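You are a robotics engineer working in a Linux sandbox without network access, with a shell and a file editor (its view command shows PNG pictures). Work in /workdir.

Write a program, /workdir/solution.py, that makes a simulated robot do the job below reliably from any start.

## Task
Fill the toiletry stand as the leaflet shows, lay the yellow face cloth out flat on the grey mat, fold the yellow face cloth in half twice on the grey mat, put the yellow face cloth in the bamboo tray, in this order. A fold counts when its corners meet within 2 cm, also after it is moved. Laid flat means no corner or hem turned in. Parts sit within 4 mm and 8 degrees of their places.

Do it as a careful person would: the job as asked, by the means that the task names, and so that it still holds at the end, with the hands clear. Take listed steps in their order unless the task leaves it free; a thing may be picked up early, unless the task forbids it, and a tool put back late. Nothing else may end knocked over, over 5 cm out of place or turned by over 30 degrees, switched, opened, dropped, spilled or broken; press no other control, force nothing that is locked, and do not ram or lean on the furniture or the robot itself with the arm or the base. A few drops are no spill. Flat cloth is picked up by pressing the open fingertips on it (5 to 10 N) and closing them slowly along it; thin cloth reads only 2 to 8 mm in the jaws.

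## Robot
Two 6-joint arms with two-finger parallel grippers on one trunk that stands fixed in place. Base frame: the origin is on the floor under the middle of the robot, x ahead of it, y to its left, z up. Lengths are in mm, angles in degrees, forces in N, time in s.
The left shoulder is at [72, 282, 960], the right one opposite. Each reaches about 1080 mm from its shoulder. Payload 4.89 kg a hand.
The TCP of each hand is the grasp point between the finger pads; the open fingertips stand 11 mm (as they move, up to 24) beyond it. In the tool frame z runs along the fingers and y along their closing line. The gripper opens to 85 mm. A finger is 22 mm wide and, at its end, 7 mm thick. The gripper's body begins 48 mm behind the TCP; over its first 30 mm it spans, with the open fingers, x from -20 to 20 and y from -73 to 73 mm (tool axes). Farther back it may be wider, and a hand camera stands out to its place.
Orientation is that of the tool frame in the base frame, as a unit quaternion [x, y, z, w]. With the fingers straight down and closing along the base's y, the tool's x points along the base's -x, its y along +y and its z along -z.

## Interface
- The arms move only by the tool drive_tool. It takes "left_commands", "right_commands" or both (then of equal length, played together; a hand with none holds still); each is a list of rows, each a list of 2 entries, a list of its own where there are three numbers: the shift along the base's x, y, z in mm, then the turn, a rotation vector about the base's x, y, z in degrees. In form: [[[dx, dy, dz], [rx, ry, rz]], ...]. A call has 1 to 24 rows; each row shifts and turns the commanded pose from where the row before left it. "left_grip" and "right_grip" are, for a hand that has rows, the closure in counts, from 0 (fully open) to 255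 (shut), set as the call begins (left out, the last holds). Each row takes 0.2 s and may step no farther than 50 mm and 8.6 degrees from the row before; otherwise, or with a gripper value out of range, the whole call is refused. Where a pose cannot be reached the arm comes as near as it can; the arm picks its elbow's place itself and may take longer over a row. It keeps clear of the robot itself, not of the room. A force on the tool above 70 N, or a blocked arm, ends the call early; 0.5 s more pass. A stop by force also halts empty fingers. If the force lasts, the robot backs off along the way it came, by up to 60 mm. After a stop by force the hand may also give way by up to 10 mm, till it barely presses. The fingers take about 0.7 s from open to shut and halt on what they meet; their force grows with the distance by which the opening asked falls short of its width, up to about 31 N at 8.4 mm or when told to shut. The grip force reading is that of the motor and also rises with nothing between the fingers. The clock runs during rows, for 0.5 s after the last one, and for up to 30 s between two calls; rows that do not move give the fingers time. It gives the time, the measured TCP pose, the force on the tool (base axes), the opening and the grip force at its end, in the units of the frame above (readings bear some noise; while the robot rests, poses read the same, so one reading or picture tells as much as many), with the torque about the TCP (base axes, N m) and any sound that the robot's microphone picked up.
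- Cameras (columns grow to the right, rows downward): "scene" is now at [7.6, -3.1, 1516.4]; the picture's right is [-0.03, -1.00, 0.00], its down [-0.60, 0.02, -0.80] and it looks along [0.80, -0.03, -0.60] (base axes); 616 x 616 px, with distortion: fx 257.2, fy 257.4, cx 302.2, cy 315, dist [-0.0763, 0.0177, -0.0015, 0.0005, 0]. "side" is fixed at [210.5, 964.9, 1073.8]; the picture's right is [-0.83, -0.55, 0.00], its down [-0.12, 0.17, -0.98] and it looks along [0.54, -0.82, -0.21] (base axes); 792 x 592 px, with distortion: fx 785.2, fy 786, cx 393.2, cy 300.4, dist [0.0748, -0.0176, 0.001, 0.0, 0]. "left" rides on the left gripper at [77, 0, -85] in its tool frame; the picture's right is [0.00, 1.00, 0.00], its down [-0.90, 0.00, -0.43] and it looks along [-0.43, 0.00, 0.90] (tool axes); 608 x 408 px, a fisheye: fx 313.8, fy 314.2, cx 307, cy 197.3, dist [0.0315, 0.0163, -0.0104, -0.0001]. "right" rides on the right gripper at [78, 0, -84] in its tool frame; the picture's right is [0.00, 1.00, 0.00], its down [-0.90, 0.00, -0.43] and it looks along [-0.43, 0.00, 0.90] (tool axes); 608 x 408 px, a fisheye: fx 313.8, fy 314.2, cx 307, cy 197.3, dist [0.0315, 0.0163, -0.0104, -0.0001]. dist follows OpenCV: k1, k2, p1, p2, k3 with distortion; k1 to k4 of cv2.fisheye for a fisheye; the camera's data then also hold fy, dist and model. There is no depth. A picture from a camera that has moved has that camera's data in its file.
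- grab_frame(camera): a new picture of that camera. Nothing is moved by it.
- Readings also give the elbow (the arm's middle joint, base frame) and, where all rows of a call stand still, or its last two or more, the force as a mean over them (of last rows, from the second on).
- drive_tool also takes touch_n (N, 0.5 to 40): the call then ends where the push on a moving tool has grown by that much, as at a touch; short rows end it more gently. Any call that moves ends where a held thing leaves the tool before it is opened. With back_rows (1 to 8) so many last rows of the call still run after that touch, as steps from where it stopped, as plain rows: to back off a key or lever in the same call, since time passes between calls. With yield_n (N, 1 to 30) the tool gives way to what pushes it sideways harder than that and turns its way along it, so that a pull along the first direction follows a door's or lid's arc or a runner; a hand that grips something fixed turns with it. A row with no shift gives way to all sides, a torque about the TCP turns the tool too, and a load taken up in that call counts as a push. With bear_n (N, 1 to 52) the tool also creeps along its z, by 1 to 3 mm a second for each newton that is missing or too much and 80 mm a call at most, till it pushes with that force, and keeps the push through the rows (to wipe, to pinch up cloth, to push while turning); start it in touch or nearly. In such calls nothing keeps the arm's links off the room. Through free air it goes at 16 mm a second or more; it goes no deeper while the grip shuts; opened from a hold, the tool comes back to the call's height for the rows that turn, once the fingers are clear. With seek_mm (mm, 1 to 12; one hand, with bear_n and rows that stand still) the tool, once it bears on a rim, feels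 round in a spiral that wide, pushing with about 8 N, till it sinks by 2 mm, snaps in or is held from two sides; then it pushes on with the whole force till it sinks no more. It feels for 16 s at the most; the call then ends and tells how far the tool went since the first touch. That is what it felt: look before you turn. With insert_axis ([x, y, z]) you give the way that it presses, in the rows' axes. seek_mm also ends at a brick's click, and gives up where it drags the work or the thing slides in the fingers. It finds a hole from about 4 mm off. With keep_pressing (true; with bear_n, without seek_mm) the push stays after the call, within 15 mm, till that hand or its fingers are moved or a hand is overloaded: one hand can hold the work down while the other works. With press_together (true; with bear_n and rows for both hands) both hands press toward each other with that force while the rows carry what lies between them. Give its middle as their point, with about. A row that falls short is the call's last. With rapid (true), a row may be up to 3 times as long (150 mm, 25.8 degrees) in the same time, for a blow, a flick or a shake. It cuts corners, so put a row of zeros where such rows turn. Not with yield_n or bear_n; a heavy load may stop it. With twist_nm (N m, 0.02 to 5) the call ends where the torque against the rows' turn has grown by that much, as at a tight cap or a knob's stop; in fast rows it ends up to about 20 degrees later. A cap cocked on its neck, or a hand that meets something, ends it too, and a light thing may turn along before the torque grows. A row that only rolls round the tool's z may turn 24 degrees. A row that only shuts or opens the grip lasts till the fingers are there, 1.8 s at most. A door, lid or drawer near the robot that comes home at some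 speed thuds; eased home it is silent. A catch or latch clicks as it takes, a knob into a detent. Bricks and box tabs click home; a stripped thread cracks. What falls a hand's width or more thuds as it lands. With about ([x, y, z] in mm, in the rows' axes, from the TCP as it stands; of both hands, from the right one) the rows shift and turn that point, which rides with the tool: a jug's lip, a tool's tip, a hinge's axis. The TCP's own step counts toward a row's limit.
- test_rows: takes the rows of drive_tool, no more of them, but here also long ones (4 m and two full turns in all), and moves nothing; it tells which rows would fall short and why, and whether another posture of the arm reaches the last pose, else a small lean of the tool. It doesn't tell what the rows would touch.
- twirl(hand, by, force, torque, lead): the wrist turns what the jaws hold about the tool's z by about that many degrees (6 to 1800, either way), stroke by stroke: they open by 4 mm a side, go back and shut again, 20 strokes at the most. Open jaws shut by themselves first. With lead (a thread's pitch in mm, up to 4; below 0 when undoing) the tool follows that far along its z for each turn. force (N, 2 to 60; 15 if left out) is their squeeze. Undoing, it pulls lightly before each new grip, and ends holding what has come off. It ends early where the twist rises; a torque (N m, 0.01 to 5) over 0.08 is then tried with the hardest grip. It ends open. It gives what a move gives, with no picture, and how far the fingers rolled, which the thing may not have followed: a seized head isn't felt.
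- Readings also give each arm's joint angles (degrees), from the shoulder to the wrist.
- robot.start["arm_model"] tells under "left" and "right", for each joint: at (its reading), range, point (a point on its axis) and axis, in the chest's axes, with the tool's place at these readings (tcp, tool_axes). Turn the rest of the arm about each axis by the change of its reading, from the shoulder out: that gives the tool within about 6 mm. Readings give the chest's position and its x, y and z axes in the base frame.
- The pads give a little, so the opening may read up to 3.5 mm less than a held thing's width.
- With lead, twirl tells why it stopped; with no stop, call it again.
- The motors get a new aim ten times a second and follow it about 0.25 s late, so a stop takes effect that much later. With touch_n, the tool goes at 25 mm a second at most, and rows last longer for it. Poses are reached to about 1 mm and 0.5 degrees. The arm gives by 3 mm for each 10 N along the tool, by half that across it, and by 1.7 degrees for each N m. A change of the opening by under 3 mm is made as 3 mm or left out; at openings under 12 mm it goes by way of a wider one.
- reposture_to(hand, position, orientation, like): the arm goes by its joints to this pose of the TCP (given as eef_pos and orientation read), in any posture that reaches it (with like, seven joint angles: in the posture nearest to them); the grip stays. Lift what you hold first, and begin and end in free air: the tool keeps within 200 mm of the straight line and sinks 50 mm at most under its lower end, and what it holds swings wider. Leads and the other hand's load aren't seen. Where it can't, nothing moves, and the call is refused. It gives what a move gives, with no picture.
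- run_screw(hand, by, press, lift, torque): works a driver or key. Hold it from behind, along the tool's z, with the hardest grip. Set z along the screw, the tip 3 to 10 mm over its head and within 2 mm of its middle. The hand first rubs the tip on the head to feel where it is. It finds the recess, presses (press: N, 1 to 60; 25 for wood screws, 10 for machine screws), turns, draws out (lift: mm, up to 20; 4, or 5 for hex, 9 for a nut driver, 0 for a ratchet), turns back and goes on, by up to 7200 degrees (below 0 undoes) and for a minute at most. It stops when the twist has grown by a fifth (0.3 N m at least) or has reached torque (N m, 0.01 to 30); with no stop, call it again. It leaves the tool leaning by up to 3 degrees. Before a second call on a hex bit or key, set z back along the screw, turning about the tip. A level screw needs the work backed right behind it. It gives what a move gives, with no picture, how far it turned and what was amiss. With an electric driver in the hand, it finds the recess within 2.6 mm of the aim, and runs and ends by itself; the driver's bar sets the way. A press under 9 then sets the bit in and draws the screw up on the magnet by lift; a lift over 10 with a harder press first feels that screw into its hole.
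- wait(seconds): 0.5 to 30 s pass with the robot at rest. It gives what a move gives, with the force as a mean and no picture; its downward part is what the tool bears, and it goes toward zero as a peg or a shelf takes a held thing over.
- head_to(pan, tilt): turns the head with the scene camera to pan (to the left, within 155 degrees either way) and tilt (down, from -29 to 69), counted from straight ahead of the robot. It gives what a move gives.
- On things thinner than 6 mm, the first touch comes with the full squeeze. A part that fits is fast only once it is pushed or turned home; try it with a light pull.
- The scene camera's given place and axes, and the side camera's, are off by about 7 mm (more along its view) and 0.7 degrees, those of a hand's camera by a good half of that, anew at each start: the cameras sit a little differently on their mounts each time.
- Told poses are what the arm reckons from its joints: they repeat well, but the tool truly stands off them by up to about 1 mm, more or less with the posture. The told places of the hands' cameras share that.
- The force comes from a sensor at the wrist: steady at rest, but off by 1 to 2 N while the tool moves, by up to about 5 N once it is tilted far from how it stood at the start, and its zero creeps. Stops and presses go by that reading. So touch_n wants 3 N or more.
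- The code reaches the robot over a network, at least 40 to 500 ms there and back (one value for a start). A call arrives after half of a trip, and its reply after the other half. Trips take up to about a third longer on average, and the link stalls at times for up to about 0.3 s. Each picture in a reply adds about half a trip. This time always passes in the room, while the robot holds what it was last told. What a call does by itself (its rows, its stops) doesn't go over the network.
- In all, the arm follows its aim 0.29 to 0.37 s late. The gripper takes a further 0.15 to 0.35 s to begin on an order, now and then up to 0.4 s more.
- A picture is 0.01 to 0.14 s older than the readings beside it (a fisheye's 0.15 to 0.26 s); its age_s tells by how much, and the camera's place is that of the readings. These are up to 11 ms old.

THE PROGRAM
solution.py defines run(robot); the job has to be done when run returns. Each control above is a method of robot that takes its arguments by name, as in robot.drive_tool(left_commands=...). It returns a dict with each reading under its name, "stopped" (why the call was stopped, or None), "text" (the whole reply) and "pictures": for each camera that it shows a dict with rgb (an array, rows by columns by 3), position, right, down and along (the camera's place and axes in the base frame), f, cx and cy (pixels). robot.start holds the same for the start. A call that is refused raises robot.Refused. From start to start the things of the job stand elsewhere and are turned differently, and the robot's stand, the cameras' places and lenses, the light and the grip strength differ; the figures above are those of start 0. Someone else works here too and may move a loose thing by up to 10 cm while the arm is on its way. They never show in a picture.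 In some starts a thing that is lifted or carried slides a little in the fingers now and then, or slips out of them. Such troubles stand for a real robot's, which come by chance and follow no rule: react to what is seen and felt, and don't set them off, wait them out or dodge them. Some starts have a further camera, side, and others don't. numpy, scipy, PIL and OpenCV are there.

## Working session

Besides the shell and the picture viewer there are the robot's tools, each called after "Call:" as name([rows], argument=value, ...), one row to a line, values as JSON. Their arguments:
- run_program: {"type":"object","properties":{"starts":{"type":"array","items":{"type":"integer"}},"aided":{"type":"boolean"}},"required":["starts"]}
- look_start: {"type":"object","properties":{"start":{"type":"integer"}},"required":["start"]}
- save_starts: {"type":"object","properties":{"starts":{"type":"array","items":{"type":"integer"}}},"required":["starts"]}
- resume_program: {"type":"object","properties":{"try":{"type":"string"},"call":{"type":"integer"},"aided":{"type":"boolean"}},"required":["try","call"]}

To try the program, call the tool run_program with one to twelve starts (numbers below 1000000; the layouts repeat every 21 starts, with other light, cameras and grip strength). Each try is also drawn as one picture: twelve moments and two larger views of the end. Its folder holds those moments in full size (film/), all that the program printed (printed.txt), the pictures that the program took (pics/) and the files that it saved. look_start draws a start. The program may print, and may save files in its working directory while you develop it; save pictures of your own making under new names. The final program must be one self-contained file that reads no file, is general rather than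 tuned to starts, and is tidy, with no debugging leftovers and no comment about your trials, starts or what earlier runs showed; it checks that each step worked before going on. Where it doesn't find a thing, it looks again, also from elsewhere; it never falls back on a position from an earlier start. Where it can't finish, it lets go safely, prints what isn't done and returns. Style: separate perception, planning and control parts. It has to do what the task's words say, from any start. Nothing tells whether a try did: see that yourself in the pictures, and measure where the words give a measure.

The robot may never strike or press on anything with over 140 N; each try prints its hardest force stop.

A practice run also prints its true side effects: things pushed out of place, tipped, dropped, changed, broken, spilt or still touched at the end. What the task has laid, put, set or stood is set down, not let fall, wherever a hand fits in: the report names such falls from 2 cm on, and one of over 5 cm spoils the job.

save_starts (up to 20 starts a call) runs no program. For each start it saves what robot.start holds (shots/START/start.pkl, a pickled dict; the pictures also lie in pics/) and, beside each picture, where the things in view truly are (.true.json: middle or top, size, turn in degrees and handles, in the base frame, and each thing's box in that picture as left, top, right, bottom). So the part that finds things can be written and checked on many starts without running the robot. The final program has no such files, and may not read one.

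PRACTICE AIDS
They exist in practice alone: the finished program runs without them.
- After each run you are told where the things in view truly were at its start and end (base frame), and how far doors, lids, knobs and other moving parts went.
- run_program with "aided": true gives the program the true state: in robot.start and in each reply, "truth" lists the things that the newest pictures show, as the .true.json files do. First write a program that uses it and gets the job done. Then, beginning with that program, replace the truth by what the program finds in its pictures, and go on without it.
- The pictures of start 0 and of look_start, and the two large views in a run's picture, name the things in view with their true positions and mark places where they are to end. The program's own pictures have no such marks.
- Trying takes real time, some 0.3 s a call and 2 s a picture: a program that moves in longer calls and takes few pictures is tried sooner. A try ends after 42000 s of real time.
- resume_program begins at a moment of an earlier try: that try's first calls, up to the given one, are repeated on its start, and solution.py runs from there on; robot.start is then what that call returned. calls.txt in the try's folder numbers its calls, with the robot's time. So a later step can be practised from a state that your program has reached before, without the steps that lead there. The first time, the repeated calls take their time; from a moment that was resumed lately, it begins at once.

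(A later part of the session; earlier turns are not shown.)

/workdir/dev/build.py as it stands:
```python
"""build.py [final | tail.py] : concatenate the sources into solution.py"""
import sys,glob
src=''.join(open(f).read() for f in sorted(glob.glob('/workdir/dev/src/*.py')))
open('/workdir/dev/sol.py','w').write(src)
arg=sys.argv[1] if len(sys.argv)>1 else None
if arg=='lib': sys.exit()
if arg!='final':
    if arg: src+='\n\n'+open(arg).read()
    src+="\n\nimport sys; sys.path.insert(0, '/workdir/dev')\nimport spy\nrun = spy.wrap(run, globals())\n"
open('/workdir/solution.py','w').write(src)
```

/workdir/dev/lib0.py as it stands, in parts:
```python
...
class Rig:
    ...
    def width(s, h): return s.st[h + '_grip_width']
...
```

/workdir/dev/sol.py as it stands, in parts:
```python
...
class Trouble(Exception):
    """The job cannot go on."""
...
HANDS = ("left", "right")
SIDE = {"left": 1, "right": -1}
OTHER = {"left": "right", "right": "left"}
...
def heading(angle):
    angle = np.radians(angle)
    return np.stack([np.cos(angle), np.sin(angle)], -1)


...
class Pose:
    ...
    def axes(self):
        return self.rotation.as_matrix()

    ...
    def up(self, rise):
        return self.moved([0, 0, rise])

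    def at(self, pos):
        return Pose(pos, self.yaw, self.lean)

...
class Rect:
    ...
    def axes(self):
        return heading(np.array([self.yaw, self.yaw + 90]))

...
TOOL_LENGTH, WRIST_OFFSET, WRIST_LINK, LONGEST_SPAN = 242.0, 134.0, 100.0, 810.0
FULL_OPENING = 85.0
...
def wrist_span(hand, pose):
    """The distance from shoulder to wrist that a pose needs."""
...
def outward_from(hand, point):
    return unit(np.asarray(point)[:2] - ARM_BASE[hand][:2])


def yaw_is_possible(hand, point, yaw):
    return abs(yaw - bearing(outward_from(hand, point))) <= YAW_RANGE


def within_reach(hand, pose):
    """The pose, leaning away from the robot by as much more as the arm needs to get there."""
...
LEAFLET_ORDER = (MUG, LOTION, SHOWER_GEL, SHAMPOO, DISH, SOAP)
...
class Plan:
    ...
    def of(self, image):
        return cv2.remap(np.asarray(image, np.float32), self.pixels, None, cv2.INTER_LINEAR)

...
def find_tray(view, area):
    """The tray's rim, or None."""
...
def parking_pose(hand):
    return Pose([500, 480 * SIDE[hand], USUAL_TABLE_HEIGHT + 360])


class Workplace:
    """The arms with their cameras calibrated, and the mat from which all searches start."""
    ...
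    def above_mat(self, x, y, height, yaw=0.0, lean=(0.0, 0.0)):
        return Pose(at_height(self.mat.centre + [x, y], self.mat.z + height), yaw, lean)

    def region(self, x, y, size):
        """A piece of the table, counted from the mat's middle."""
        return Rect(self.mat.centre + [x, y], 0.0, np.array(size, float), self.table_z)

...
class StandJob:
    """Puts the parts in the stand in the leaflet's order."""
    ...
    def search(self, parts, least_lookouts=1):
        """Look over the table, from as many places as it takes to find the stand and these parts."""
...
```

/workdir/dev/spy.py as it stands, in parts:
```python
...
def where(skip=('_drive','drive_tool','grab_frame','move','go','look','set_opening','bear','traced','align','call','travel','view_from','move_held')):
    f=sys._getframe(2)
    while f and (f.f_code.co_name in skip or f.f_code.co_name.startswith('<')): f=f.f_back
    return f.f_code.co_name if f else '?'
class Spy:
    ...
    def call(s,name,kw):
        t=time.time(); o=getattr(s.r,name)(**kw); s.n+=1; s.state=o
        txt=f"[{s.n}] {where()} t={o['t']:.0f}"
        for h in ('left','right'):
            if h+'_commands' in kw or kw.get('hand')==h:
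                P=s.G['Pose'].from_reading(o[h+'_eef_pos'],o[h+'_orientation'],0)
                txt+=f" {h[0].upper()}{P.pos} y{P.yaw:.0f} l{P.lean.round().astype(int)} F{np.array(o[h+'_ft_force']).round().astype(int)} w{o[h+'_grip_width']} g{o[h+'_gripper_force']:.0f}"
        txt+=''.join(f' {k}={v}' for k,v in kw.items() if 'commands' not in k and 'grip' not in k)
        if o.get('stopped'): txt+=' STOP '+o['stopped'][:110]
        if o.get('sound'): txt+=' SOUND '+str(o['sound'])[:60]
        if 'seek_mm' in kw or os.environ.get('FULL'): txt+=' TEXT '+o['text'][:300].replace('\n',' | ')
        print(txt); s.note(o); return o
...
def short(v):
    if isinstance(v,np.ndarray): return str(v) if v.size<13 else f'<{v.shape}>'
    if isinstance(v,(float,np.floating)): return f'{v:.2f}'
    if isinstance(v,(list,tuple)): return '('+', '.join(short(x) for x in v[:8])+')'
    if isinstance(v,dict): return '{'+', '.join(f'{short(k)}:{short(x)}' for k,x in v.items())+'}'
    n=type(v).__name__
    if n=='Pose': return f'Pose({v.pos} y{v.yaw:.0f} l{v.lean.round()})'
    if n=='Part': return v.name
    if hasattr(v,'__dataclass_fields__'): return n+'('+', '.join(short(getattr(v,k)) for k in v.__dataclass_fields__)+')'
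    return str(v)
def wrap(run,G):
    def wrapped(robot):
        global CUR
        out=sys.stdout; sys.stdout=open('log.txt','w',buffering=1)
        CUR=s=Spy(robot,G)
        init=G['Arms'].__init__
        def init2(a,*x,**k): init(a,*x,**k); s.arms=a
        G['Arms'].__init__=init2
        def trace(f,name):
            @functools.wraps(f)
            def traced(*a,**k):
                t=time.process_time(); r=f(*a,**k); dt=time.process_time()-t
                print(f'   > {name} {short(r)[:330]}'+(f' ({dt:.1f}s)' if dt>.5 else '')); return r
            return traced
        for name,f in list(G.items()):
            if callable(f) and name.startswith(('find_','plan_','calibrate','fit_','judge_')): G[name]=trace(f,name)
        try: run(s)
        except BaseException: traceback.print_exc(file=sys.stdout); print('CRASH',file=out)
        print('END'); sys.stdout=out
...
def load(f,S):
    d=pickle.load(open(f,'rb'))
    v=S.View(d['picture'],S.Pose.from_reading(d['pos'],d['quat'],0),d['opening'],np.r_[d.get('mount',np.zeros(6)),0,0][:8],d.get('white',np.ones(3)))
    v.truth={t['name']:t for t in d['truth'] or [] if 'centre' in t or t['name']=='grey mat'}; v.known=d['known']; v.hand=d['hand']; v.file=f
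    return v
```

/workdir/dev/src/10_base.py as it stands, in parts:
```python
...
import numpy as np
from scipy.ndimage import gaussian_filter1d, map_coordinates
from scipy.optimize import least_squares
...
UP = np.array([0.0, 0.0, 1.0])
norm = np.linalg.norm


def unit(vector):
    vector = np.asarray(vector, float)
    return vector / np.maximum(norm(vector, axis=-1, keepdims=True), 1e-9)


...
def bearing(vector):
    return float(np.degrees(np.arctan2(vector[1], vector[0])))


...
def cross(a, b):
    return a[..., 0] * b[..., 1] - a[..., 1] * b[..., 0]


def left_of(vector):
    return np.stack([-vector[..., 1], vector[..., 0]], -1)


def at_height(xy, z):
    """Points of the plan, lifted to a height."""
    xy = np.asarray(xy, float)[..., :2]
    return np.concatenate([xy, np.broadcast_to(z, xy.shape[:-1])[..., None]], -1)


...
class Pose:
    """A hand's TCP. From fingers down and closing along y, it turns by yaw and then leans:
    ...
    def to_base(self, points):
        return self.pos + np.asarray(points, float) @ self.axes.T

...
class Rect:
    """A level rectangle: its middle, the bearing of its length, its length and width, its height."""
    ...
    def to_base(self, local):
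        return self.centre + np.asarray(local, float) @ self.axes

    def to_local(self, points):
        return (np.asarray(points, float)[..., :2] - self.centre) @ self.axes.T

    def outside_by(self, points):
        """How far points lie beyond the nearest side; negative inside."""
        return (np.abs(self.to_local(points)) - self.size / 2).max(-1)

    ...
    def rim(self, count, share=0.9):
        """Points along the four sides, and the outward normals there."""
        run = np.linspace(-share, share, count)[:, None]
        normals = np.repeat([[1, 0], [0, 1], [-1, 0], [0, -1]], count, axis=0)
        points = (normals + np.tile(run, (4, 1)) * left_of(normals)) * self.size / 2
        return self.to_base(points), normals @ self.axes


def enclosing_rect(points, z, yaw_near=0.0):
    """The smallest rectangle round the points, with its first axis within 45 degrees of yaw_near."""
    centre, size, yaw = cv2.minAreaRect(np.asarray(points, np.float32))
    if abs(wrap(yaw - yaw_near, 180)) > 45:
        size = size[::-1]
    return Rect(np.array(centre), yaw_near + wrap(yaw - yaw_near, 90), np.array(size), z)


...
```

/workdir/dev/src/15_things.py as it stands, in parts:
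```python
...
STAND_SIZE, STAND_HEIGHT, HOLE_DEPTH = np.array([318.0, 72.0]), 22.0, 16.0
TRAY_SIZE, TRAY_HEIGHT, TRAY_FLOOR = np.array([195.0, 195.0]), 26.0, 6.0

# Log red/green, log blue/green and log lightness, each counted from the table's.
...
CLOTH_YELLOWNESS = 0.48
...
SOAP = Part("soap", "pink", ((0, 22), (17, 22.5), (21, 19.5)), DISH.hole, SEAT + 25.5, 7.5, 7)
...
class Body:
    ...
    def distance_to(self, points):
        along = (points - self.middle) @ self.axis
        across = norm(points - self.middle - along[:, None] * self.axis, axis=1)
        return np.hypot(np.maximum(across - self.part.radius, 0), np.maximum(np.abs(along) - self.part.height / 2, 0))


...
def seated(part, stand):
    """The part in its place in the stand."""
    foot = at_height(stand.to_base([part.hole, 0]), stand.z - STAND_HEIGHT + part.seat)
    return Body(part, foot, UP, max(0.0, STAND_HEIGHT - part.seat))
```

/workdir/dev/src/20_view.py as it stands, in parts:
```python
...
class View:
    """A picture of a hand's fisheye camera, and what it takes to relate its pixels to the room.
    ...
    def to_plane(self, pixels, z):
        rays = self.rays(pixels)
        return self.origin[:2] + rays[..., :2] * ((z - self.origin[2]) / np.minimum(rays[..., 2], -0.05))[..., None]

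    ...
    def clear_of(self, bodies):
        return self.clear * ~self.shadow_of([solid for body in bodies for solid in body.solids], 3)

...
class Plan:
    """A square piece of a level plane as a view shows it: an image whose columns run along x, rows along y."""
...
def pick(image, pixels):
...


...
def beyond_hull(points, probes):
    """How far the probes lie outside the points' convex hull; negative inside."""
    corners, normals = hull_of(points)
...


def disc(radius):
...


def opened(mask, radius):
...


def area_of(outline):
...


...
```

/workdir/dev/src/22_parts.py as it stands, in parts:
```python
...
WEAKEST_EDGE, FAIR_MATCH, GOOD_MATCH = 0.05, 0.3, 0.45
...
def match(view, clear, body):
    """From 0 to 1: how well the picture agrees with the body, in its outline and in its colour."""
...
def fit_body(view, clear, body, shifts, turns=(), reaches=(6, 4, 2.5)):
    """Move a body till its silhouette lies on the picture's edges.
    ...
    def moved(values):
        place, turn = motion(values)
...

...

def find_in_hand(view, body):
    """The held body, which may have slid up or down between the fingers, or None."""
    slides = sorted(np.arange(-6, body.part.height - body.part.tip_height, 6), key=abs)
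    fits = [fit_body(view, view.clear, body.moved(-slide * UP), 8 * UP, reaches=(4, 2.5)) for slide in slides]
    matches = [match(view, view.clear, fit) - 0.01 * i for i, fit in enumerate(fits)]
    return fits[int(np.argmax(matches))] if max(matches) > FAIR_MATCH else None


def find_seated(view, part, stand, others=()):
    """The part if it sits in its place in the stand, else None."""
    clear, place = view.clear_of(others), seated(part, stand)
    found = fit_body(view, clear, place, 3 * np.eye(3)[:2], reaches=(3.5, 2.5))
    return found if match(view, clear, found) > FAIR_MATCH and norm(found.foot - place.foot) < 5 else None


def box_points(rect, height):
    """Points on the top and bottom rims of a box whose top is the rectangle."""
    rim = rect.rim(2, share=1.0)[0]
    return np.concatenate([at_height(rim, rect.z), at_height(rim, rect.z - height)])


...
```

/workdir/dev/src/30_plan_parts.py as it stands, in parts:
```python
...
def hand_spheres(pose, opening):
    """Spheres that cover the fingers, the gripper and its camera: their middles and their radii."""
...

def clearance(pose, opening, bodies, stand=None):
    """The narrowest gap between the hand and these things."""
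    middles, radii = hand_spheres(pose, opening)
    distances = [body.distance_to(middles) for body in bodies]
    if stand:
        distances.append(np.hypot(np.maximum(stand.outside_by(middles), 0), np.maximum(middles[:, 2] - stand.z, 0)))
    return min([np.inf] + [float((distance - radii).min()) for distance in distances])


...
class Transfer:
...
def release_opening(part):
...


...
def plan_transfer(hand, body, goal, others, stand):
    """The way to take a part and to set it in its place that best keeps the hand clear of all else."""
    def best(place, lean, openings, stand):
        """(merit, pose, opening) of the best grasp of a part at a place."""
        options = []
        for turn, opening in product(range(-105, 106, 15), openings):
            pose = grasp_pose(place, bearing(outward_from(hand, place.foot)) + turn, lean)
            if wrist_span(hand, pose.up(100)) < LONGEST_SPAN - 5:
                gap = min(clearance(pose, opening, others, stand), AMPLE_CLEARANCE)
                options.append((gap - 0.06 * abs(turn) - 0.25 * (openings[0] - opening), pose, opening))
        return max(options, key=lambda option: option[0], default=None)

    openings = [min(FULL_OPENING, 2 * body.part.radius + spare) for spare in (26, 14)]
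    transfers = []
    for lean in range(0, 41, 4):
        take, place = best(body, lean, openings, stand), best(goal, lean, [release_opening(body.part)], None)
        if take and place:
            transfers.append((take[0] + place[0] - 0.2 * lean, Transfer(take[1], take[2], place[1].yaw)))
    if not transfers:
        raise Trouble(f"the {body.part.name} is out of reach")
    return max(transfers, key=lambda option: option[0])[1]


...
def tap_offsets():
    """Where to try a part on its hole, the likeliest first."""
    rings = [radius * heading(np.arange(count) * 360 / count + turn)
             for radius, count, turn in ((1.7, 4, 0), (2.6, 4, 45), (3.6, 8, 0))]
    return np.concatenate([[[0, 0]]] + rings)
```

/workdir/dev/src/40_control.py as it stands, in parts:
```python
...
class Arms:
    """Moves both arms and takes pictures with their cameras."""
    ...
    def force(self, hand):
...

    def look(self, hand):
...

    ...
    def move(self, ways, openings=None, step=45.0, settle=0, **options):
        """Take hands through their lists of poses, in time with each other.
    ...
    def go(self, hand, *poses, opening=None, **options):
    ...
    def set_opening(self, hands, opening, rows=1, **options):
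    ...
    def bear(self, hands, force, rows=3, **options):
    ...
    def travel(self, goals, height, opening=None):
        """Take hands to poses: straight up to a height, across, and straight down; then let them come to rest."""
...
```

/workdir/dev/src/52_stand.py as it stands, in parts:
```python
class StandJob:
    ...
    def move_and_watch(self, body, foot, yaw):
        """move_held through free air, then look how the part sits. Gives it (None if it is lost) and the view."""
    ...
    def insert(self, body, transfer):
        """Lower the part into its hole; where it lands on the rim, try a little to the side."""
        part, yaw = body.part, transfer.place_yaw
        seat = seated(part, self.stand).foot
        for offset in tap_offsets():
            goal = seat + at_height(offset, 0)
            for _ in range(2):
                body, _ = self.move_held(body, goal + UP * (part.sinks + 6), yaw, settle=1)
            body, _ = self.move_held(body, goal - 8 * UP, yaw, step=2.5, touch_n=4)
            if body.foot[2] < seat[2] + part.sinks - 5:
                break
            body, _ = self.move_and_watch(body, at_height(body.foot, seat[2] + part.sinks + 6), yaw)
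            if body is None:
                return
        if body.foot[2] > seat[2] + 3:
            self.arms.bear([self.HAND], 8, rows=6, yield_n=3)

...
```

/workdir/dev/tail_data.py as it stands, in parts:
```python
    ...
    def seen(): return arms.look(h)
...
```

```bash
cd /workdir/dev && python3 - <<'E'
s=open('src/15_things.py').read()
s=s.replace("TRAY_SIZE, TRAY_HEIGHT, TRAY_FLOOR = np.array([195.0, 195.0]), 26.0, 6.0\n","TRAY_SIZE, TRAY_HEIGHT, TRAY_FLOOR, TRAY_WALL = np.array([195.0, 195.0]), 26.0, 6.0, 7.0\nCLOTH_SIDE, CLOTH_THICKNESS = 281.0, 5.0\n")
open('src/15_things.py','w').write(s)
s=open('src/22_parts.py').read()
old=s[s.index('def find_in_hand('):s.index('def box_points(')]
new='''def find_in_hand(view, body):
    """The held body, moved up or down if it has clearly slid between the fingers, or None."""
    slides = sorted(np.arange(-6, body.part.height - body.part.tip_height, 6), key=abs)
    fits = [fit_body(view, view.clear, body.moved(-slide * UP), 8 * UP, reaches=(4, 2.5)) for slide in slides]
    matches = [match(view, view.clear, fit) - 0.05 * (norm(fit.foot - body.foot) > 4) for fit in fits]
    found = fits[int(np.argmax(matches))]
    if max(matches) < FAIR_MATCH:
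        return None
    return found if norm(found.foot - body.foot) > 4 else body


def find_seated(view, part, stand, others=()):
    """The part if it sits in its place in the stand, else None."""
    clear, place = view.clear_of(others), seated(part, stand)
    found = fit_body(view, clear, place, 3 * np.eye(3)[:2], reaches=(3.5, 2.5))
    least_match, farthest = (FAIR_MATCH, 4.0) if part is SOAP else (GOOD_MATCH, 2.5)
    return found if match(view, clear, found) > least_match and norm(found.foot - place.foot) < farthest else None


'''
s=s.replace(old,new)
open('src/22_parts.py','w').write(s)
s=open('src/30_plan_parts.py').read()
old=s[s.index('def clearance('):s.index('# ---')]
new='''def clearance(pose, opening, bodies, boxes=()):
    """The narrowest gap between the hand and bodies, or boxes that are given by their tops."""
    middles, radii = hand_spheres(pose, opening)
    distances = [body.distance_to(middles) for body in bodies]
    distances += [np.hypot(np.maximum(box.outside_by(middles), 0), np.maximum(middles[:, 2] - box.z, 0))
                  for box in boxes]
    return min([np.inf] + [float((distance - radii).min()) for distance in distances])


def walls_of(tray):
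    return [Rect(tray.to_base(normal * (tray.size - TRAY_WALL) / 2), tray.yaw,
                 np.where(normal, TRAY_WALL, tray.size), tray.z) for normal in SQUARE_NORMALS]


'''
s=s.replace(old,new)
s=s.replace("def best(place, lean, openings, stand):","def best(place, lean, openings, boxes):").replace("clearance(pose, opening, others, stand)","clearance(pose, opening, others, boxes)").replace("best(body, lean, openings, stand), best(goal, lean, [release_opening(body.part)], None)","best(body, lean, openings, [stand]), best(goal, lean, [release_opening(body.part)], [])")
s=s.replace("    return np.concatenate([[[0, 0]]] + rings)","    return np.concatenate([[[0, 0]], *rings])")
open('src/30_plan_parts.py','w').write(s)
s=open('src/10_base.py').read()
s=s.replace("norm = np.linalg.norm\n","SQUARE_NORMALS = np.array([[1, 0], [0, 1], [-1, 0], [0, -1]])\nnorm = np.linalg.norm\n").replace("np.repeat([[1, 0], [0, 1], [-1, 0], [0, -1]], count, axis=0)","np.repeat(SQUARE_NORMALS, count, axis=0)")
open('src/10_base.py','w').write(s)
s=open('src/52_stand.py').read()
s=s.replace('''            if body.foot[2] < seat[2] + part.sinks - 5:
                break
            body, _ = self.move_and_watch(body, at_height(body.foot, seat[2] + part.sinks + 6), yaw)''','''            if body.foot[2] < seat[2] + max(part.sinks - 6, part.sinks / 2):
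                break
            body, _ = self.move_and_watch(body, at_height(body.foot, seat[2] + part.sinks + 20), yaw)''')
open('src/52_stand.py','w').write(s)
E
cat > src/24_cloth.py <<'E'


# ------------------------------------------------------------------------------------------------------
# The cloth
# ------------------------------------------------------------------------------------------------------

@dataclass(frozen=True)
class Tip:
    """A pointed place of the cloth's outline: the point, where its two edges would meet, and their directions."""
    index: int
    pos: np.ndarray
    apex: np.ndarray
    edges: np.ndarray

    @property
    def angle(self):
        return (bearing(self.edges[0]) - bearing(self.edges[1])) % 360

    @property
    def inward(self):
        return unit(self.edges.sum(0))

    @property
    def flaw(self):
        """How unlike a true corner of the cloth it is: under 1 for most of those, over 2 for most folds."""
        return abs(self.angle - 90) / 25 + norm(self.apex - self.pos) / 6


def line_through(points):
    middle = points.mean(0)
    return middle, np.linalg.svd(points - middle, full_matrices=False)[2][0]


def crossing(line, other):
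    (point, direction), (other_point, other_direction) = line, other
    return point + direction * cross(other_point - point, other_direction) / cross(direction, other_direction)


class Cloth:
    """The cloth's outline from above, counter-clockwise with a point every millimetre, and which of
    its points are true edges rather than the border of the picture or of the hand."""

    def __init__(self, outline, seen):
        self.outline, self.seen = outline, seen
        self.centre = outline.mean(0)

    @property
    def is_whole(self):
        return bool(self.seen.mean() > 0.98)

    def stretch(self, first, last):
        """The outline from one index on to another."""
        return self.outline[np.arange(first, first + (last - first) % len(self.outline) + 1) % len(self.outline)]

    @cached_property
    def tips(self):
        before, after = (np.roll(self.outline, shift, 0) - self.outline for shift in (22, -22))
        angles = np.degrees(np.arctan2(cross(after, before), (before * after).sum(1))) % 360
        peaks = (angles < 150) & (angles == minimum_filter1d(angles, 31, mode="wrap"))
        tips = []
        for i in np.flatnonzero(peaks & minimum_filter1d(self.seen, 41, mode="wrap")):
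            lines = [line_through(self.stretch(i - 39, i - 8)), line_through(self.stretch(i + 8, i + 39))]
            edges = np.array([direction * np.sign(direction @ (middle - self.outline[i])) for middle, direction in lines])
            if 20 < (bearing(edges[0]) - bearing(edges[1])) % 360 < 150:
                apex, near = crossing(*lines), self.stretch(i - 15, i + 15)
                tips.append(Tip(int(i), near[norm(near - apex, axis=1).argmin()], apex, edges))
        return tips

    def bow(self, tip, other):
        """How far the outline strays from the straight line between two tips, on its straighter way round."""
        return min(float(np.abs(cross(self.stretch(a.index, b.index) - a.pos, unit(b.pos - a.pos))).max())
                   for a, b in ((tip, other), (other, tip)))

    @cached_property
    def corners(self):
        """The four-sided figure that fits the outline: far left, near left, near right, far right."""
        rect = enclosing_rect(self.outline, 0.0)
        local, lines = rect.to_local(self.outline), []
        for normal in SQUARE_NORMALS:
            inset = np.abs(normal) @ rect.size / 2 - local @ normal
            middle = np.abs(local @ left_of(normal)) < 0.4 * np.abs(left_of(normal)) @ rect.size
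            lines.append(line_through(self.outline[middle & (inset <= np.median(inset[middle]))]))
        return np.array([crossing(line, following) for line, following in zip(lines, lines[1:] + lines[:1])])

    @property
    def size(self):
        """The figure's depth (from near to far) and width."""
        sides = norm(self.corners - np.roll(self.corners, -1, 0), axis=1)
        return np.array([sides[0] + sides[2], sides[1] + sides[3]]) / 2

    @property
    def raggedness(self):
        """How far the outline and the four-sided figure lie apart at the worst."""
        blunt = norm(self.corners[:, None] - self.outline, axis=2).min(1).max()
        return float(max(blunt, np.abs(beyond_hull(self.corners, self.outline)).max()))


def find_cloth(view, z):
    """The cloth, taken to lie at a height, or None."""
    plan = Plan(view, view.to_plane(view.centre, z), 480, z)
    clear = plan.of(view.clear) > 0.99
    outlines = plan.outlines(opened(clear & (plan.of(view.yellowness) > CLOTH_YELLOWNESS), 1))
    if not outlines or area_of(outlines[0]) < (CLOTH_SIDE / 4) ** 2:
        return None
    ring = gaussian_filter1d(outlines[0], 1.0, axis=0, mode="wrap")
    ring = np.vstack([ring, ring[:1]])
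    run = np.concatenate([[0], np.cumsum(norm(np.diff(ring, axis=0), axis=1))])
    outline = np.stack([np.interp(np.arange(run[-1]), run, ring[:, axis]) for axis in (0, 1)], -1)
    return Cloth(outline, pick(cv2.erode(clear.astype(np.float32), disc(4), borderValue=0), outline - plan.corner) > 0.5)
E
sed -i 's/from scipy.ndimage import gaussian_filter1d, map_coordinates/from scipy.ndimage import gaussian_filter1d, map_coordinates, minimum_filter1d/' src/10_base.py
python3 build.py lib; cat > t_cloth0.py <<'E'
import glob,pickle,sol as S,numpy as np,sys
np.set_printoptions(precision=0,suppress=True,linewidth=200)
for f in sorted(glob.glob('/workdir/runs/008_start*/v*spread*.pkl')+glob.glob('/workdir/runs/008_start*/v*end.pkl')+glob.glob('/workdir/runs/008_start*/v*heap.pkl'))+sorted(glob.glob('/workdir/runs/020_start3/v*.pkl')):
    p,T=pickle.load(open(f,'rb'))
    v=S.View(p,S.Pose(np.array(p['position'])+[0,0,2000]),85,np.zeros(8),np.ones(3)); v.__dict__['clear']=np.ones(v.rgb.shape[:2],np.float32)
    c=S.find_cloth(v,746); t=[t for t in T if 'cloth' in t['name']][0]; C=np.array(t['own_corners'])[:,:2]
    print(f[18:-4],t['lies_open'],c.size,round(c.raggedness,1),' '.join(f"{'*' if S.norm(C-k.pos,axis=1).min()<12 else ''}{k.flaw:.1f}" for k in sorted(c.tips,key=lambda k:k.flaw)[:6]))
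E
python3 t_cloth0.py
```

```text
start0/v002_heap 0.35 [143. 145.] 63.2 *0.4 0.7 1.2 2.1 *4.1
start0/v024_spread0 0.78 [262. 281.] 122.1 *0.3 *0.6 *0.9 2.1
start0/v038_spread1 0.8 [267. 286.] 138.1 *0.6 *0.7 *0.7 1.9
start0/v052_end 0.81 [280. 292.] 157.3 *0.5 *0.7 *0.7 1.5
start10/v002_heap 0.35 [176. 169.] 56.8 *0.5 0.6 0.8 1.7 *4.8
start10/v024_spread0 0.47 [267. 241.] 72.0 *0.4 *0.8 1.6 *4.0
start10/v038_spread1 1.0 [283. 281.] 20.5 *0.5 *0.6 *0.9 1.8 2.0
start2/v002_heap 0.36 [185. 177.] 78.0 *0.6 0.9 1.2 *1.6 *3.9
start2/v024_spread0 0.83 [274. 278.] 112.7 *0.4 *1.0 1.3 1.4 2.4
start2/v038_spread1 0.66 [294. 211.] 58.4 *0.7 *1.2 1.7 2.2
start2/v053_end 0.97 [281. 271.] 10.3 *0.5 *0.6 *0.6 *0.9
start3/v002_heap 0.36 [221. 202.] 141.7 0.3 *0.5 0.9 *1.0 1.7
start3/v024_spread0 0.85 [293. 291.] 155.1 *0.3 *0.7 1.9 2.1
start3/v038_spread1 0.46 [207. 159.] 59.3 *0.9 1.3 *1.3 2.3 *2.4
start3/v052_end 0.65 [310. 191.] 64.4 *0.4 0.8 1.8
start5/v002_heap 0.36 [145. 139.] 55.9 *0.5 0.6 1.0 *1.1 *4.3
start5/v024_spread0 0.62 [229. 273.] 87.9 *0.7 *0.7 *0.8 1.4 2.3
start5/v038_spread1 0.39 [423. 474.] 320.8 0.8 1.4 1.6 1.7 1.8 *2.9
start5/v052_end 0.4 [276. 209.] 93.9 0.9 *1.2 1.4 1.7 2.4 *3.0
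start6/v002_heap 0.36 [201. 195.] 116.3 *0.6 0.8 1.1 1.3 *3.8
start6/v024_spread0 0.92 [304. 287.] 146.2 *0.4 0.8 *1.0 1.1
start6/v038_spread1 0.66 [293. 252.] 135.7 *0.8 0.9 0.9 1.8
start6/v053_end 0.38 [304. 224.] 174.2 *0.6 1.2 1.3 1.4 1.5
start3/v006_fold1 0.53 [140. 292.] 11.6 *0.6 0.6 0.6 *1.4 *1.6
start3/v017_fold2 0.27 [142. 146.] 9.0 0.5 *0.6 0.7 1.5
start3/v035_tray 0.26 [160. 167.] 91.9 0.4 0.4 0.4 *0.6 2.3
```

```bash
cd /workdir/dev && cat > src/32_plan_cloth.py <<'E'


# ------------------------------------------------------------------------------------------------------
# Spreading, folding and carrying the cloth
# ------------------------------------------------------------------------------------------------------

SHUT_TIPS = 23.0
FROM_SIDE, FROM_HEM = 16.0, 20.0    # where a corner is pinched


@dataclass(frozen=True)
class Pinch:
    """Poses just over the cloth for one hand or both, how wide the fingers begin and how far they gather it."""
    poses: dict
    opening: float = 42.0
    gathered: float = 16.0


@dataclass(frozen=True)
class Surroundings:
    """The mat, and what the hands have to keep clear of."""
    mat: Rect
    bodies: list
    boxes: list

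    def allows(self, hand, pose, opening):
        fingertips = pose.to_base([[0, side * opening / 2, SHUT_TIPS] for side in (1, -1)])
        on_table = self.mat.to_local(fingertips)[:, 0].min() > -self.mat.size[0] / 2 - 15
        return (on_table and yaw_is_possible(hand, pose.pos, pose.yaw) and wrist_span(hand, pose) <= LONGEST_SPAN + 1
                and clearance(pose, opening, self.bodies, self.boxes) > 0)


def tips_of(pose):
    return pose.to_base([0, 0, SHUT_TIPS])


def tips_at(hand, xy, z, yaw, lean=(0.0, 0.0)):
    """A pose within reach that has the shut fingertips at a point."""
    tips = at_height(xy, z)
    pose = Pose(tips, yaw, lean)
    pose = within_reach(hand, pose.moved(tips - tips_of(pose)))
    return pose.moved(tips - tips_of(pose))


def level_pinch(hand, xy, z, yaw):
    """Like tips_at, with both fingertips at one height if leaning sideways gives enough reach."""
    sideways = heading(yaw) * np.sign(heading(yaw) @ outward_from(hand, xy))
    for lean in range(0, 21, 2):
        pose = tips_at(hand, xy, z, yaw, lean * sideways)
        if np.allclose(pose.lean, lean * sideways):
            return pose
    return tips_at(hand, xy, z, yaw)


def yaws_closing_along(direction, liked):
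    """The yaws at which the fingers close along a direction, the nearest to the liked one first."""
    return sorted(wrap(bearing(direction) - 90, 180) + np.array([-180, 0, 180]), key=lambda yaw: abs(yaw - liked))


def plan_tip_pinch(hand, tip, around, liked_yaw):
    """A pinch along the middle line of a tip, or None."""
    for yaw in yaws_closing_along(tip.inward, liked_yaw):
        pose = level_pinch(hand, tip.pos + FROM_HEM * tip.inward, around.mat.z + 11, yaw)
        if around.allows(hand, pose, Pinch.opening):
            return Pinch({hand: pose})
    return None


def plan_first_tip(cloth, around, failed):
    """The tip by which the right hand is to lift the cloth, and its pinch; or None."""
    def cost(tip):
        return tip.flaw + norm(tip.pos - around.mat.centre) / 150 + 2 * sum(norm(tip.pos - at) < 25 for at in failed)

    for tip in sorted(cloth.tips, key=cost):
        pinch = plan_tip_pinch("right", tip, around, 0)
        if pinch:
            return tip, pinch
    return None


def plan_unfurling(pose, tip, mat):
    """The right hand's way to let the cloth hang from one tip, and its way to lay it across the mat."""
    start, way, top = tips_of(pose)[:2], heading(-105), mat.centre + [-10, 120]
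    yaw = pose.yaw + wrap(bearing(way) - bearing(-tip.inward))
    if not yaw_is_possible("right", top, yaw):
        yaw = wrap(yaw, 180)
    hanging = [tips_at("right", start + share * (top - start), mat.z + height, pose.yaw + share * (yaw - pose.yaw))
               for share, height in ((0.05, 240), (0.3, 400), (1, 384))]
    laying = [tips_at("right", top + run * way, mat.z + height, yaw) for run, height in ((90, 254), (230, 114), (350, 54))]
    return hanging, laying


def plan_second_tip(cloth, held, around):
    """A pinch of the left hand at the side of a cloth that the right hand holds at one end, or None."""
    if not cloth.tips:
        return None
    tail = max(cloth.tips, key=lambda tip: norm(tip.pos - held))
    sides = [tip for tip in cloth.tips if tip is not tail and 0.7 < norm(tip.pos - held) / CLOTH_SIDE < 1.23]
    for tip in sorted(sides, key=lambda tip: 15 * tip.flaw - abs(cross(unit(tail.pos - held), tip.pos - held))):
        pinch = plan_tip_pinch("left", tip, around, 150 if tip.pos[0] > around.mat.centre[0] else 0)
        if pinch:
            return pinch
    return None


def plan_hem_pinch(left, right, inward, around):
    """A pinch across a hem by both hands, at the corners that end it; or None."""
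    along, poses = unit(left - right), {}
    for hand, corner in (("left", left), ("right", right)):
        place = corner - SIDE[hand] * FROM_SIDE * along + FROM_HEM * inward
        options = [level_pinch(hand, place, around.mat.z + 9, yaw) for yaw in yaws_closing_along(inward, 90)]
        poses[hand] = next((pose for pose in options if around.allows(hand, pose, Pinch.opening)), None)
    return Pinch(poses) if all(poses.values()) else None


def plan_corner_pair(cloth, around, failed):
    """A pinch at the two tips that most likely are neighbouring corners, or None."""
    options = []
    for pair in combinations(cloth.tips, 2):
        left, right = sorted(pair, key=lambda tip: -tip.pos[1])
        span, skew = norm(left.apex - right.apex), abs(bearing(left.apex - right.apex) - 90)
        inward = left_of(unit(left.apex - right.apex))
        inward *= np.sign(inward @ (left.inward + right.inward))
        cost = (left.flaw + right.flaw + abs(span - CLOTH_SIDE) / 25 + cloth.bow(left, right) / 15 + 0.3 * inward[0]
                + sum(norm(tip.pos - at) < 25 for tip in pair for at in failed))
        if cost < 5.5 and skew < 55:
            options.append((cost, left.apex, right.apex, inward))
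    pinches = (plan_hem_pinch(*option[1:], around) for option in sorted(options, key=lambda option: option[0]))
    return next(filter(None, pinches), None)


def plan_stretching(poses, mat, span, away):
    """The ways of both hands, a span apart, to let the cloth hang and to lay it on the mat:
    away from the robot, or toward it."""
    left, right = (tips_of(poses[hand])[:2] for hand in HANDS)
    turn, start = wrap(90 - bearing(left - right)), mat.to_local((left + right) / 2)

    def way(stations):
        return {hand: [tips_at(hand, mat.to_base([x, y]) + SIDE[hand] * span / 2 * heading(90 - turn * (1 - share)),
                               mat.z + height, np.clip(poses[hand].yaw + share * turn, -135, 135))
                       for x, y, height, share in stations] for hand in HANDS}

    if away:
        hanging = [(*start, 90, 0), (*(start + [-120, 0]) / 2, 220, 0.5), (-150, 0, 310, 1), (-202, 0, 294, 1)]
        laying = [(-202, 0, 244, 1), (-132, 0, 224, 1), (48, 0, 64, 1), (98, 0, 19, 1), (113, 0, 6, 1)]
    else:
        hanging = [(*start, 94, 0), (*(start + [-60, 0]) / 2, 214, 0.5), (-100, -30, 344, 1), (80, -45, 344, 1)]
        laying = [(70, -45, 294, 1), (-20, -40, 204, 1), (-130, -15, 74, 1), (-165, 0, 28, 1)]
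    return way(hanging), way(laying)


def fold_way(hand, pose, goal, z, arc):
    """A hand's way from where it pinched to a goal. The arc gives the share of the way, the fingertips' height
    over z and how far the fingers point back toward the crease."""
    start = tips_of(pose)[:2]
    return [tips_at(hand, start + share * (goal - start), z + height, pose.yaw, lean * unit(start - goal))
            for share, height, lean in arc]


def plan_first_fold(cloth, around):
    """The pinch of the far corners, and both hands' ways that lay them on the near ones; or None.
    They go a little to the right, since the second fold takes the inner layer farther than the outer one."""
    far_left, near_left, near_right, far_right = cloth.corners
    inward = unit(near_left + near_right - far_left - far_right)
    pinch = plan_hem_pinch(far_left, far_right, inward, around)
    if pinch is None:
        return None
    leftward = unit(near_left - near_right)
    goals = {"left": near_left - 37 * inward - (FROM_SIDE + 9) * leftward,
             "right": near_right - 40 * inward + (FROM_SIDE - 9) * leftward}
    arc = ((0.05, 29, 0), (0.2, 69, 0), (0.5, 99, 10), (0.8, 76, 25), (0.95, 42, 30), (1, 12, 30))
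    return pinch, {hand: fold_way(hand, pinch.poses[hand], goals[hand], around.mat.z, arc) for hand in HANDS}


def plan_second_fold(cloth, around):
    """The left hand's pinch of both layers at the left end, and its way that lays it on the right end; or None."""
    far_left, near_left, near_right, far_right = cloth.corners
    start, end = 0.65 * near_left + 0.35 * far_left, 0.65 * near_right + 0.35 * far_right
    way = unit(end - start)
    pose = tips_at("left", start + 19 * way, around.mat.z + 11, yaws_closing_along(way, 0)[0], 9 * way)
    if not around.allows("left", pose, 50):
        return None
    arc = ((0.05, 30, -6), (0.2, 70, 0), (0.5, 105, 10), (0.8, 80, 24), (0.95, 45, 30), (1, 21, 30))
    return Pinch({"left": pose}, 50), {"left": fold_way("left", pose, end - 50 * way, around.mat.z, arc)}


def plan_carry(cloth, tray, around):
    """The right hand's pinch of the four corners, its way to lift the folded cloth and its way to lay it in
    the tray; or None."""
    far_left, _, corner, _ = cloth.corners
    inward, opening, half = unit(far_left - corner), 58.0, 97.0
    pose = tips_at("right", corner + (opening / 2 - 2) * inward, around.mat.z + 17,
                   yaws_closing_along(inward, -45)[0], 14 * inward)
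    if not around.allows("right", pose, opening):
        return None
    length, start = 2 * half - 35, tips_of(pose)[:2]
    lifting = [tips_at("right", start + share * length * inward, around.mat.z + 5 + height, pose.yaw)
               for share, height in ((0.15, 0.5 * length), (0.55, 0.95 * length), (0.7, length + 50))]
    turn = wrap(tray.yaw + 45 - bearing(inward), 90)
    inward, floor = heading(bearing(inward) + turn), tray.z - TRAY_HEIGHT + TRAY_FLOOR + 5
    first, last = tray.centre + (half - 25) * inward, tray.centre - (half - 45) * inward
    laying = [tips_at("right", first + share * (last - first), floor + height, pose.yaw + turn, lean * inward)
              for share, height, lean in ((0, length + 45, 0), (0, 0.92 * length, 0), (0.25, 0.75 * length, 5),
                                          (0.6, 0.45 * length, 15), (0.9, 0.17 * length, 25), (1, 10, 25))]
    return Pinch({"right": pose}, opening, 26), {"right": lifting}, {"right": laying}
E
cat > src/26_judge.py <<'E'


def judge_flat(cloth, mat):
    """Whether the cloth lies on the mat with no corner or hem turned in."""
    return bool(cloth.is_whole and np.abs(cloth.size - CLOTH_SIDE).max() < 14 and cloth.raggedness < 8
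                and mat.outside_by(cloth.corners).max() < 0)


def judge_folded(cloth, layers_deep, layers_wide):
    """Whether the outline is that of the cloth folded so often each way, with its corners together."""
    excess = cloth.size - CLOTH_SIDE / np.array([layers_deep, layers_wide])
    return bool(cloth.is_whole and -18 < excess.min() and excess.max() < 20 and cloth.raggedness < 18)
E
cat > src/54_cloth.py <<'E'


class ClothJob:
    """Spreads the cloth on the mat, folds it twice and lays it in the tray."""

    ROUNDS, SPREADINGS = 4, 12
    PRESS, EMPTY = 7.0, 1.5

    def __init__(self, place, bodies, stand):
        self.place, self.arms, self.mat = place, place.arms, place.mat
        self.bodies, self.stand, self.tray = bodies, stand, None
        self.safe_height = place.table_z + 170

    @property
    def around(self):
        return Surroundings(self.mat, self.bodies, [self.stand] + walls_of(self.tray))

    def run(self):
        self.locate_tray()
        for _ in range(self.ROUNDS):
            cloth = self.fold(plan_first_fold(self.spread(), self.around), 25)
            if cloth and judge_folded(cloth, 2, 1):
                cloth = self.fold(plan_second_fold(cloth, self.around), 30)
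                if cloth and judge_folded(cloth, 2, 2) and self.carry(cloth):
                    return
        raise Trouble("the cloth does not stay folded")

    # Looking

    def view_from(self, hand, pose):
        """A picture from a pose, with the other hand out of the way."""
        aside = self.place.above_mat(-200, 430 * SIDE[OTHER[hand]], 300)
        self.arms.travel({hand: pose, OTHER[hand]: aside}, self.safe_height, FULL_OPENING)
        return self.arms.look(hand)

    def locate_tray(self):
        for lookout in ((-60, -330, 360), (-120, -300, 300), (-40, -420, 360), (0, -240, 360), (-120, -450, 300)):
            view = self.view_from("right", self.place.above_mat(*lookout))
            self.tray = find_tray(view, self.place.region(0, -350, (700, 700)))
            if self.tray:
                return
        raise Trouble("the tray is not to be seen")

    def over_mat(self):
        return self.place.above_mat(-110, 10, 375, 0, (6, 0))

    def locate_cloth(self, layers=1):
        """The whole cloth: on the mat, or else wherever it lies."""
        z = self.mat.z + CLOTH_THICKNESS * (layers - 0.4)
        cloth = find_cloth(self.view_from("left", self.over_mat()), z)
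        if cloth and cloth.is_whole and self.mat.outside_by(cloth.centre) < 0:
            return cloth
        for lookout in ((40, -330, 330), (-110, -330, 360), (40, -100, 360), (-40, -520, 360), (-60, 200, 360)):
            cloth = find_cloth(self.view_from("right", self.place.above_mat(*lookout)), z)
            if cloth and cloth.is_whole:
                near = Pose(at_height(cloth.centre - [90, 0], z + 205))
                return find_cloth(self.view_from("right", near), z) or cloth
        raise Trouble("the cloth is not to be seen")

    # Handling

    def holding(self, hands):
        return [hand for hand in hands if self.EMPTY < self.arms.opening(hand) < 30]

    def pinch(self, pinch):
        """Press the open fingertips on the cloth and close them along it. Says whether all hold cloth."""
        hands = list(pinch.poses)
        self.arms.travel({hand: pose.up(45) for hand, pose in pinch.poses.items()}, self.safe_height, pinch.opening)
        if self.arms.move({hand: [pose] for hand, pose in pinch.poses.items()}, step=5, touch_n=self.PRESS) == "fell short":
            return False
        for _ in range(4):
            self.arms.bear(hands, self.PRESS)
            if all(self.arms.force(hand)[2] > 0.6 * self.PRESS for hand in hands):
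                break
        self.arms.set_opening(hands, pinch.gathered, rows=2, bear_n=self.PRESS)
        self.arms.set_opening(hands, 0)
        self.arms.move({hand: [self.arms.pose(hand).up(14)] for hand in hands}, step=7, settle=1)
        return self.holding(hands) == hands

    def lead(self, ways, step=22):
        """Move hands that hold the cloth. Says whether they got there and still hold it."""
        return not self.arms.move(ways, step=step, settle=1) and self.holding(ways) == list(ways)

    def release(self, hands, opening=40):
        """Open the fingers and draw them out of the cloth, backward along their length and up."""
        self.arms.set_opening(hands, opening)
        ways = {}
        for hand in hands:
            pose = self.arms.pose(hand)
            back = at_height(-pose.axes[:2, 2], 0)
            ways[hand] = [pose.moved(30 * back).up(25), pose.moved(60 * back).up(120)]
        self.arms.move(ways, step=20)

    def give_up_hold(self):
        """Let go of the cloth; if it hangs from a hand, first lay it on the mat."""
        hands = self.holding(HANDS)
        if any(tips_of(self.arms.pose(hand))[2] > self.mat.z + 70 for hand in hands):
            hand = hands[-1]
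            self.release([OTHER[hand]])
            self.arms.travel({OTHER[hand]: parking_pose(OTHER[hand])}, self.safe_height)
            pose = self.arms.pose(hand)
            self.arms.go(hand, pose.at(at_height(pose.pos, self.mat.z + 400)),
                         *(self.place.above_mat(x, 0, height, pose.yaw) for x, height in ((70, 400), (-110, 55))), step=25)
            self.release([hand])
        else:
            self.release(HANDS)

    # The steps

    def spread(self):
        """Lift and lay the cloth again and again till it lies flat on the mat. Gives it as it then lies."""
        failed = []
        for _ in range(self.SPREADINGS):
            cloth = self.locate_cloth()
            if judge_flat(cloth, self.mat):
                return cloth
            pinch = plan_corner_pair(cloth, self.around, failed)
            if pinch:
                done = self.pinch(pinch) and self.stretch(away=True)
            else:
                tip, pinch = plan_first_tip(cloth, self.around, failed) or (None, None)
                if pinch is None:
                    raise Trouble("the cloth lies where the hands cannot pinch it")
                done = self.pinch(pinch) and self.unfurl(tip)
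            failed = [] if done else failed + [tips_of(pose)[:2] for pose in pinch.poses.values()]
            self.give_up_hold()
        raise Trouble("the cloth does not lie flat")

    def stretch(self, away):
        """Let the cloth hang between both hands and lay it on the mat."""
        poses = {hand: self.arms.pose(hand) for hand in HANDS}
        hanging, laying = plan_stretching(poses, self.mat, norm(tips_of(poses["left"]) - tips_of(poses["right"])), away)
        return self.lead(hanging, 30) and self.lead(laying, 25)

    def unfurl(self, tip):
        """Draw the cloth out across the mat by one tip; then take it by a second one too, and stretch it."""
        hanging, laying = plan_unfurling(self.arms.pose("right"), tip, self.mat)
        self.arms.travel({"left": self.place.above_mat(-225, 420, 357)}, self.safe_height)
        if not (self.lead({"right": hanging}, 35) and self.lead({"right": laying}, 25)):
            return False
        self.arms.travel({"left": self.over_mat()}, self.safe_height, FULL_OPENING)
        cloth = find_cloth(self.arms.look("left"), self.mat.z + 3)
        pinch = cloth and plan_second_tip(cloth, self.arms.pose("right").pos[:2], self.around)
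        return pinch is None or self.pinch(pinch) and self.stretch(away=False)

    def fold(self, plan, opening):
        """Carry a fold out. Gives the cloth as it then lies, or None."""
        if plan is None:
            return None
        pinch, ways = plan
        if not (self.pinch(pinch) and self.lead(ways, 20)):
            self.give_up_hold()
            return None
        self.release(list(ways), opening)
        return self.locate_cloth(layers=4 if len(ways) == 1 else 2)

    def carry(self, cloth):
        """Take the folded cloth to the tray. Says whether it lies in there, still folded."""
        self.locate_tray()
        plan = plan_carry(cloth, self.tray, self.around)
        if plan is None:
            return False
        pinch, lifting, laying = plan
        if not (self.pinch(pinch) and self.lead(lifting, 20) and self.lead(laying, 16)):
            self.give_up_hold()
            return False
        self.release(["right"])
        view = self.view_from("right", Pose(at_height(self.tray.centre - [50, 0], self.tray.z + 185)))
        cloth = find_cloth(view, self.tray.z - 5)
        return bool(cloth and judge_folded(cloth, 2, 2) and self.tray.outside_by(cloth.outline).max() < 0)
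E
cat > tail_cloth.py <<'E'
def run(robot):
    place = Workplace(Arms(robot))
    job = StandJob(place); job.search([])
    cj = ClothJob(place, [seated(p, job.stand) for p in LEAFLET_ORDER], job.stand); cj.ROUNDS=1; cj.SPREADINGS=6
    cj.run()
    print('DONE')
E
python3 - <<'E'
s=open('/workdir/dev/spy.py').read()
s=s.replace("name.startswith(('find_','plan_','calibrate','fit_','judge_'))","name.startswith(('find_','plan_','calibrate','fit_stand','judge_')) and name not in('find_part','plan_tip_pinch')")
s=s.replace("    if n=='Part': return v.name\n","    if n=='Part': return v.name\n    if n=='Tip': return f'Tip({v.pos} a{v.angle:.0f} f{v.flaw:.1f})'\n    if n=='Cloth': return f'Cloth({v.size} r{v.raggedness:.1f} whole={v.is_whole} {v.corners.round().astype(int).tolist()})'\n")
s=s.replace("o['stopped'][:110]","o['stopped'].replace('stopped in ','').replace('the force on the tool changed by as much as was asked','touch').split(';')[0][:90]")
open('/workdir/dev/spy.py','w').write(s)
E
python3 build.py tail_cloth.py && python3 -c "import sol"
```

```text
(no output)
```

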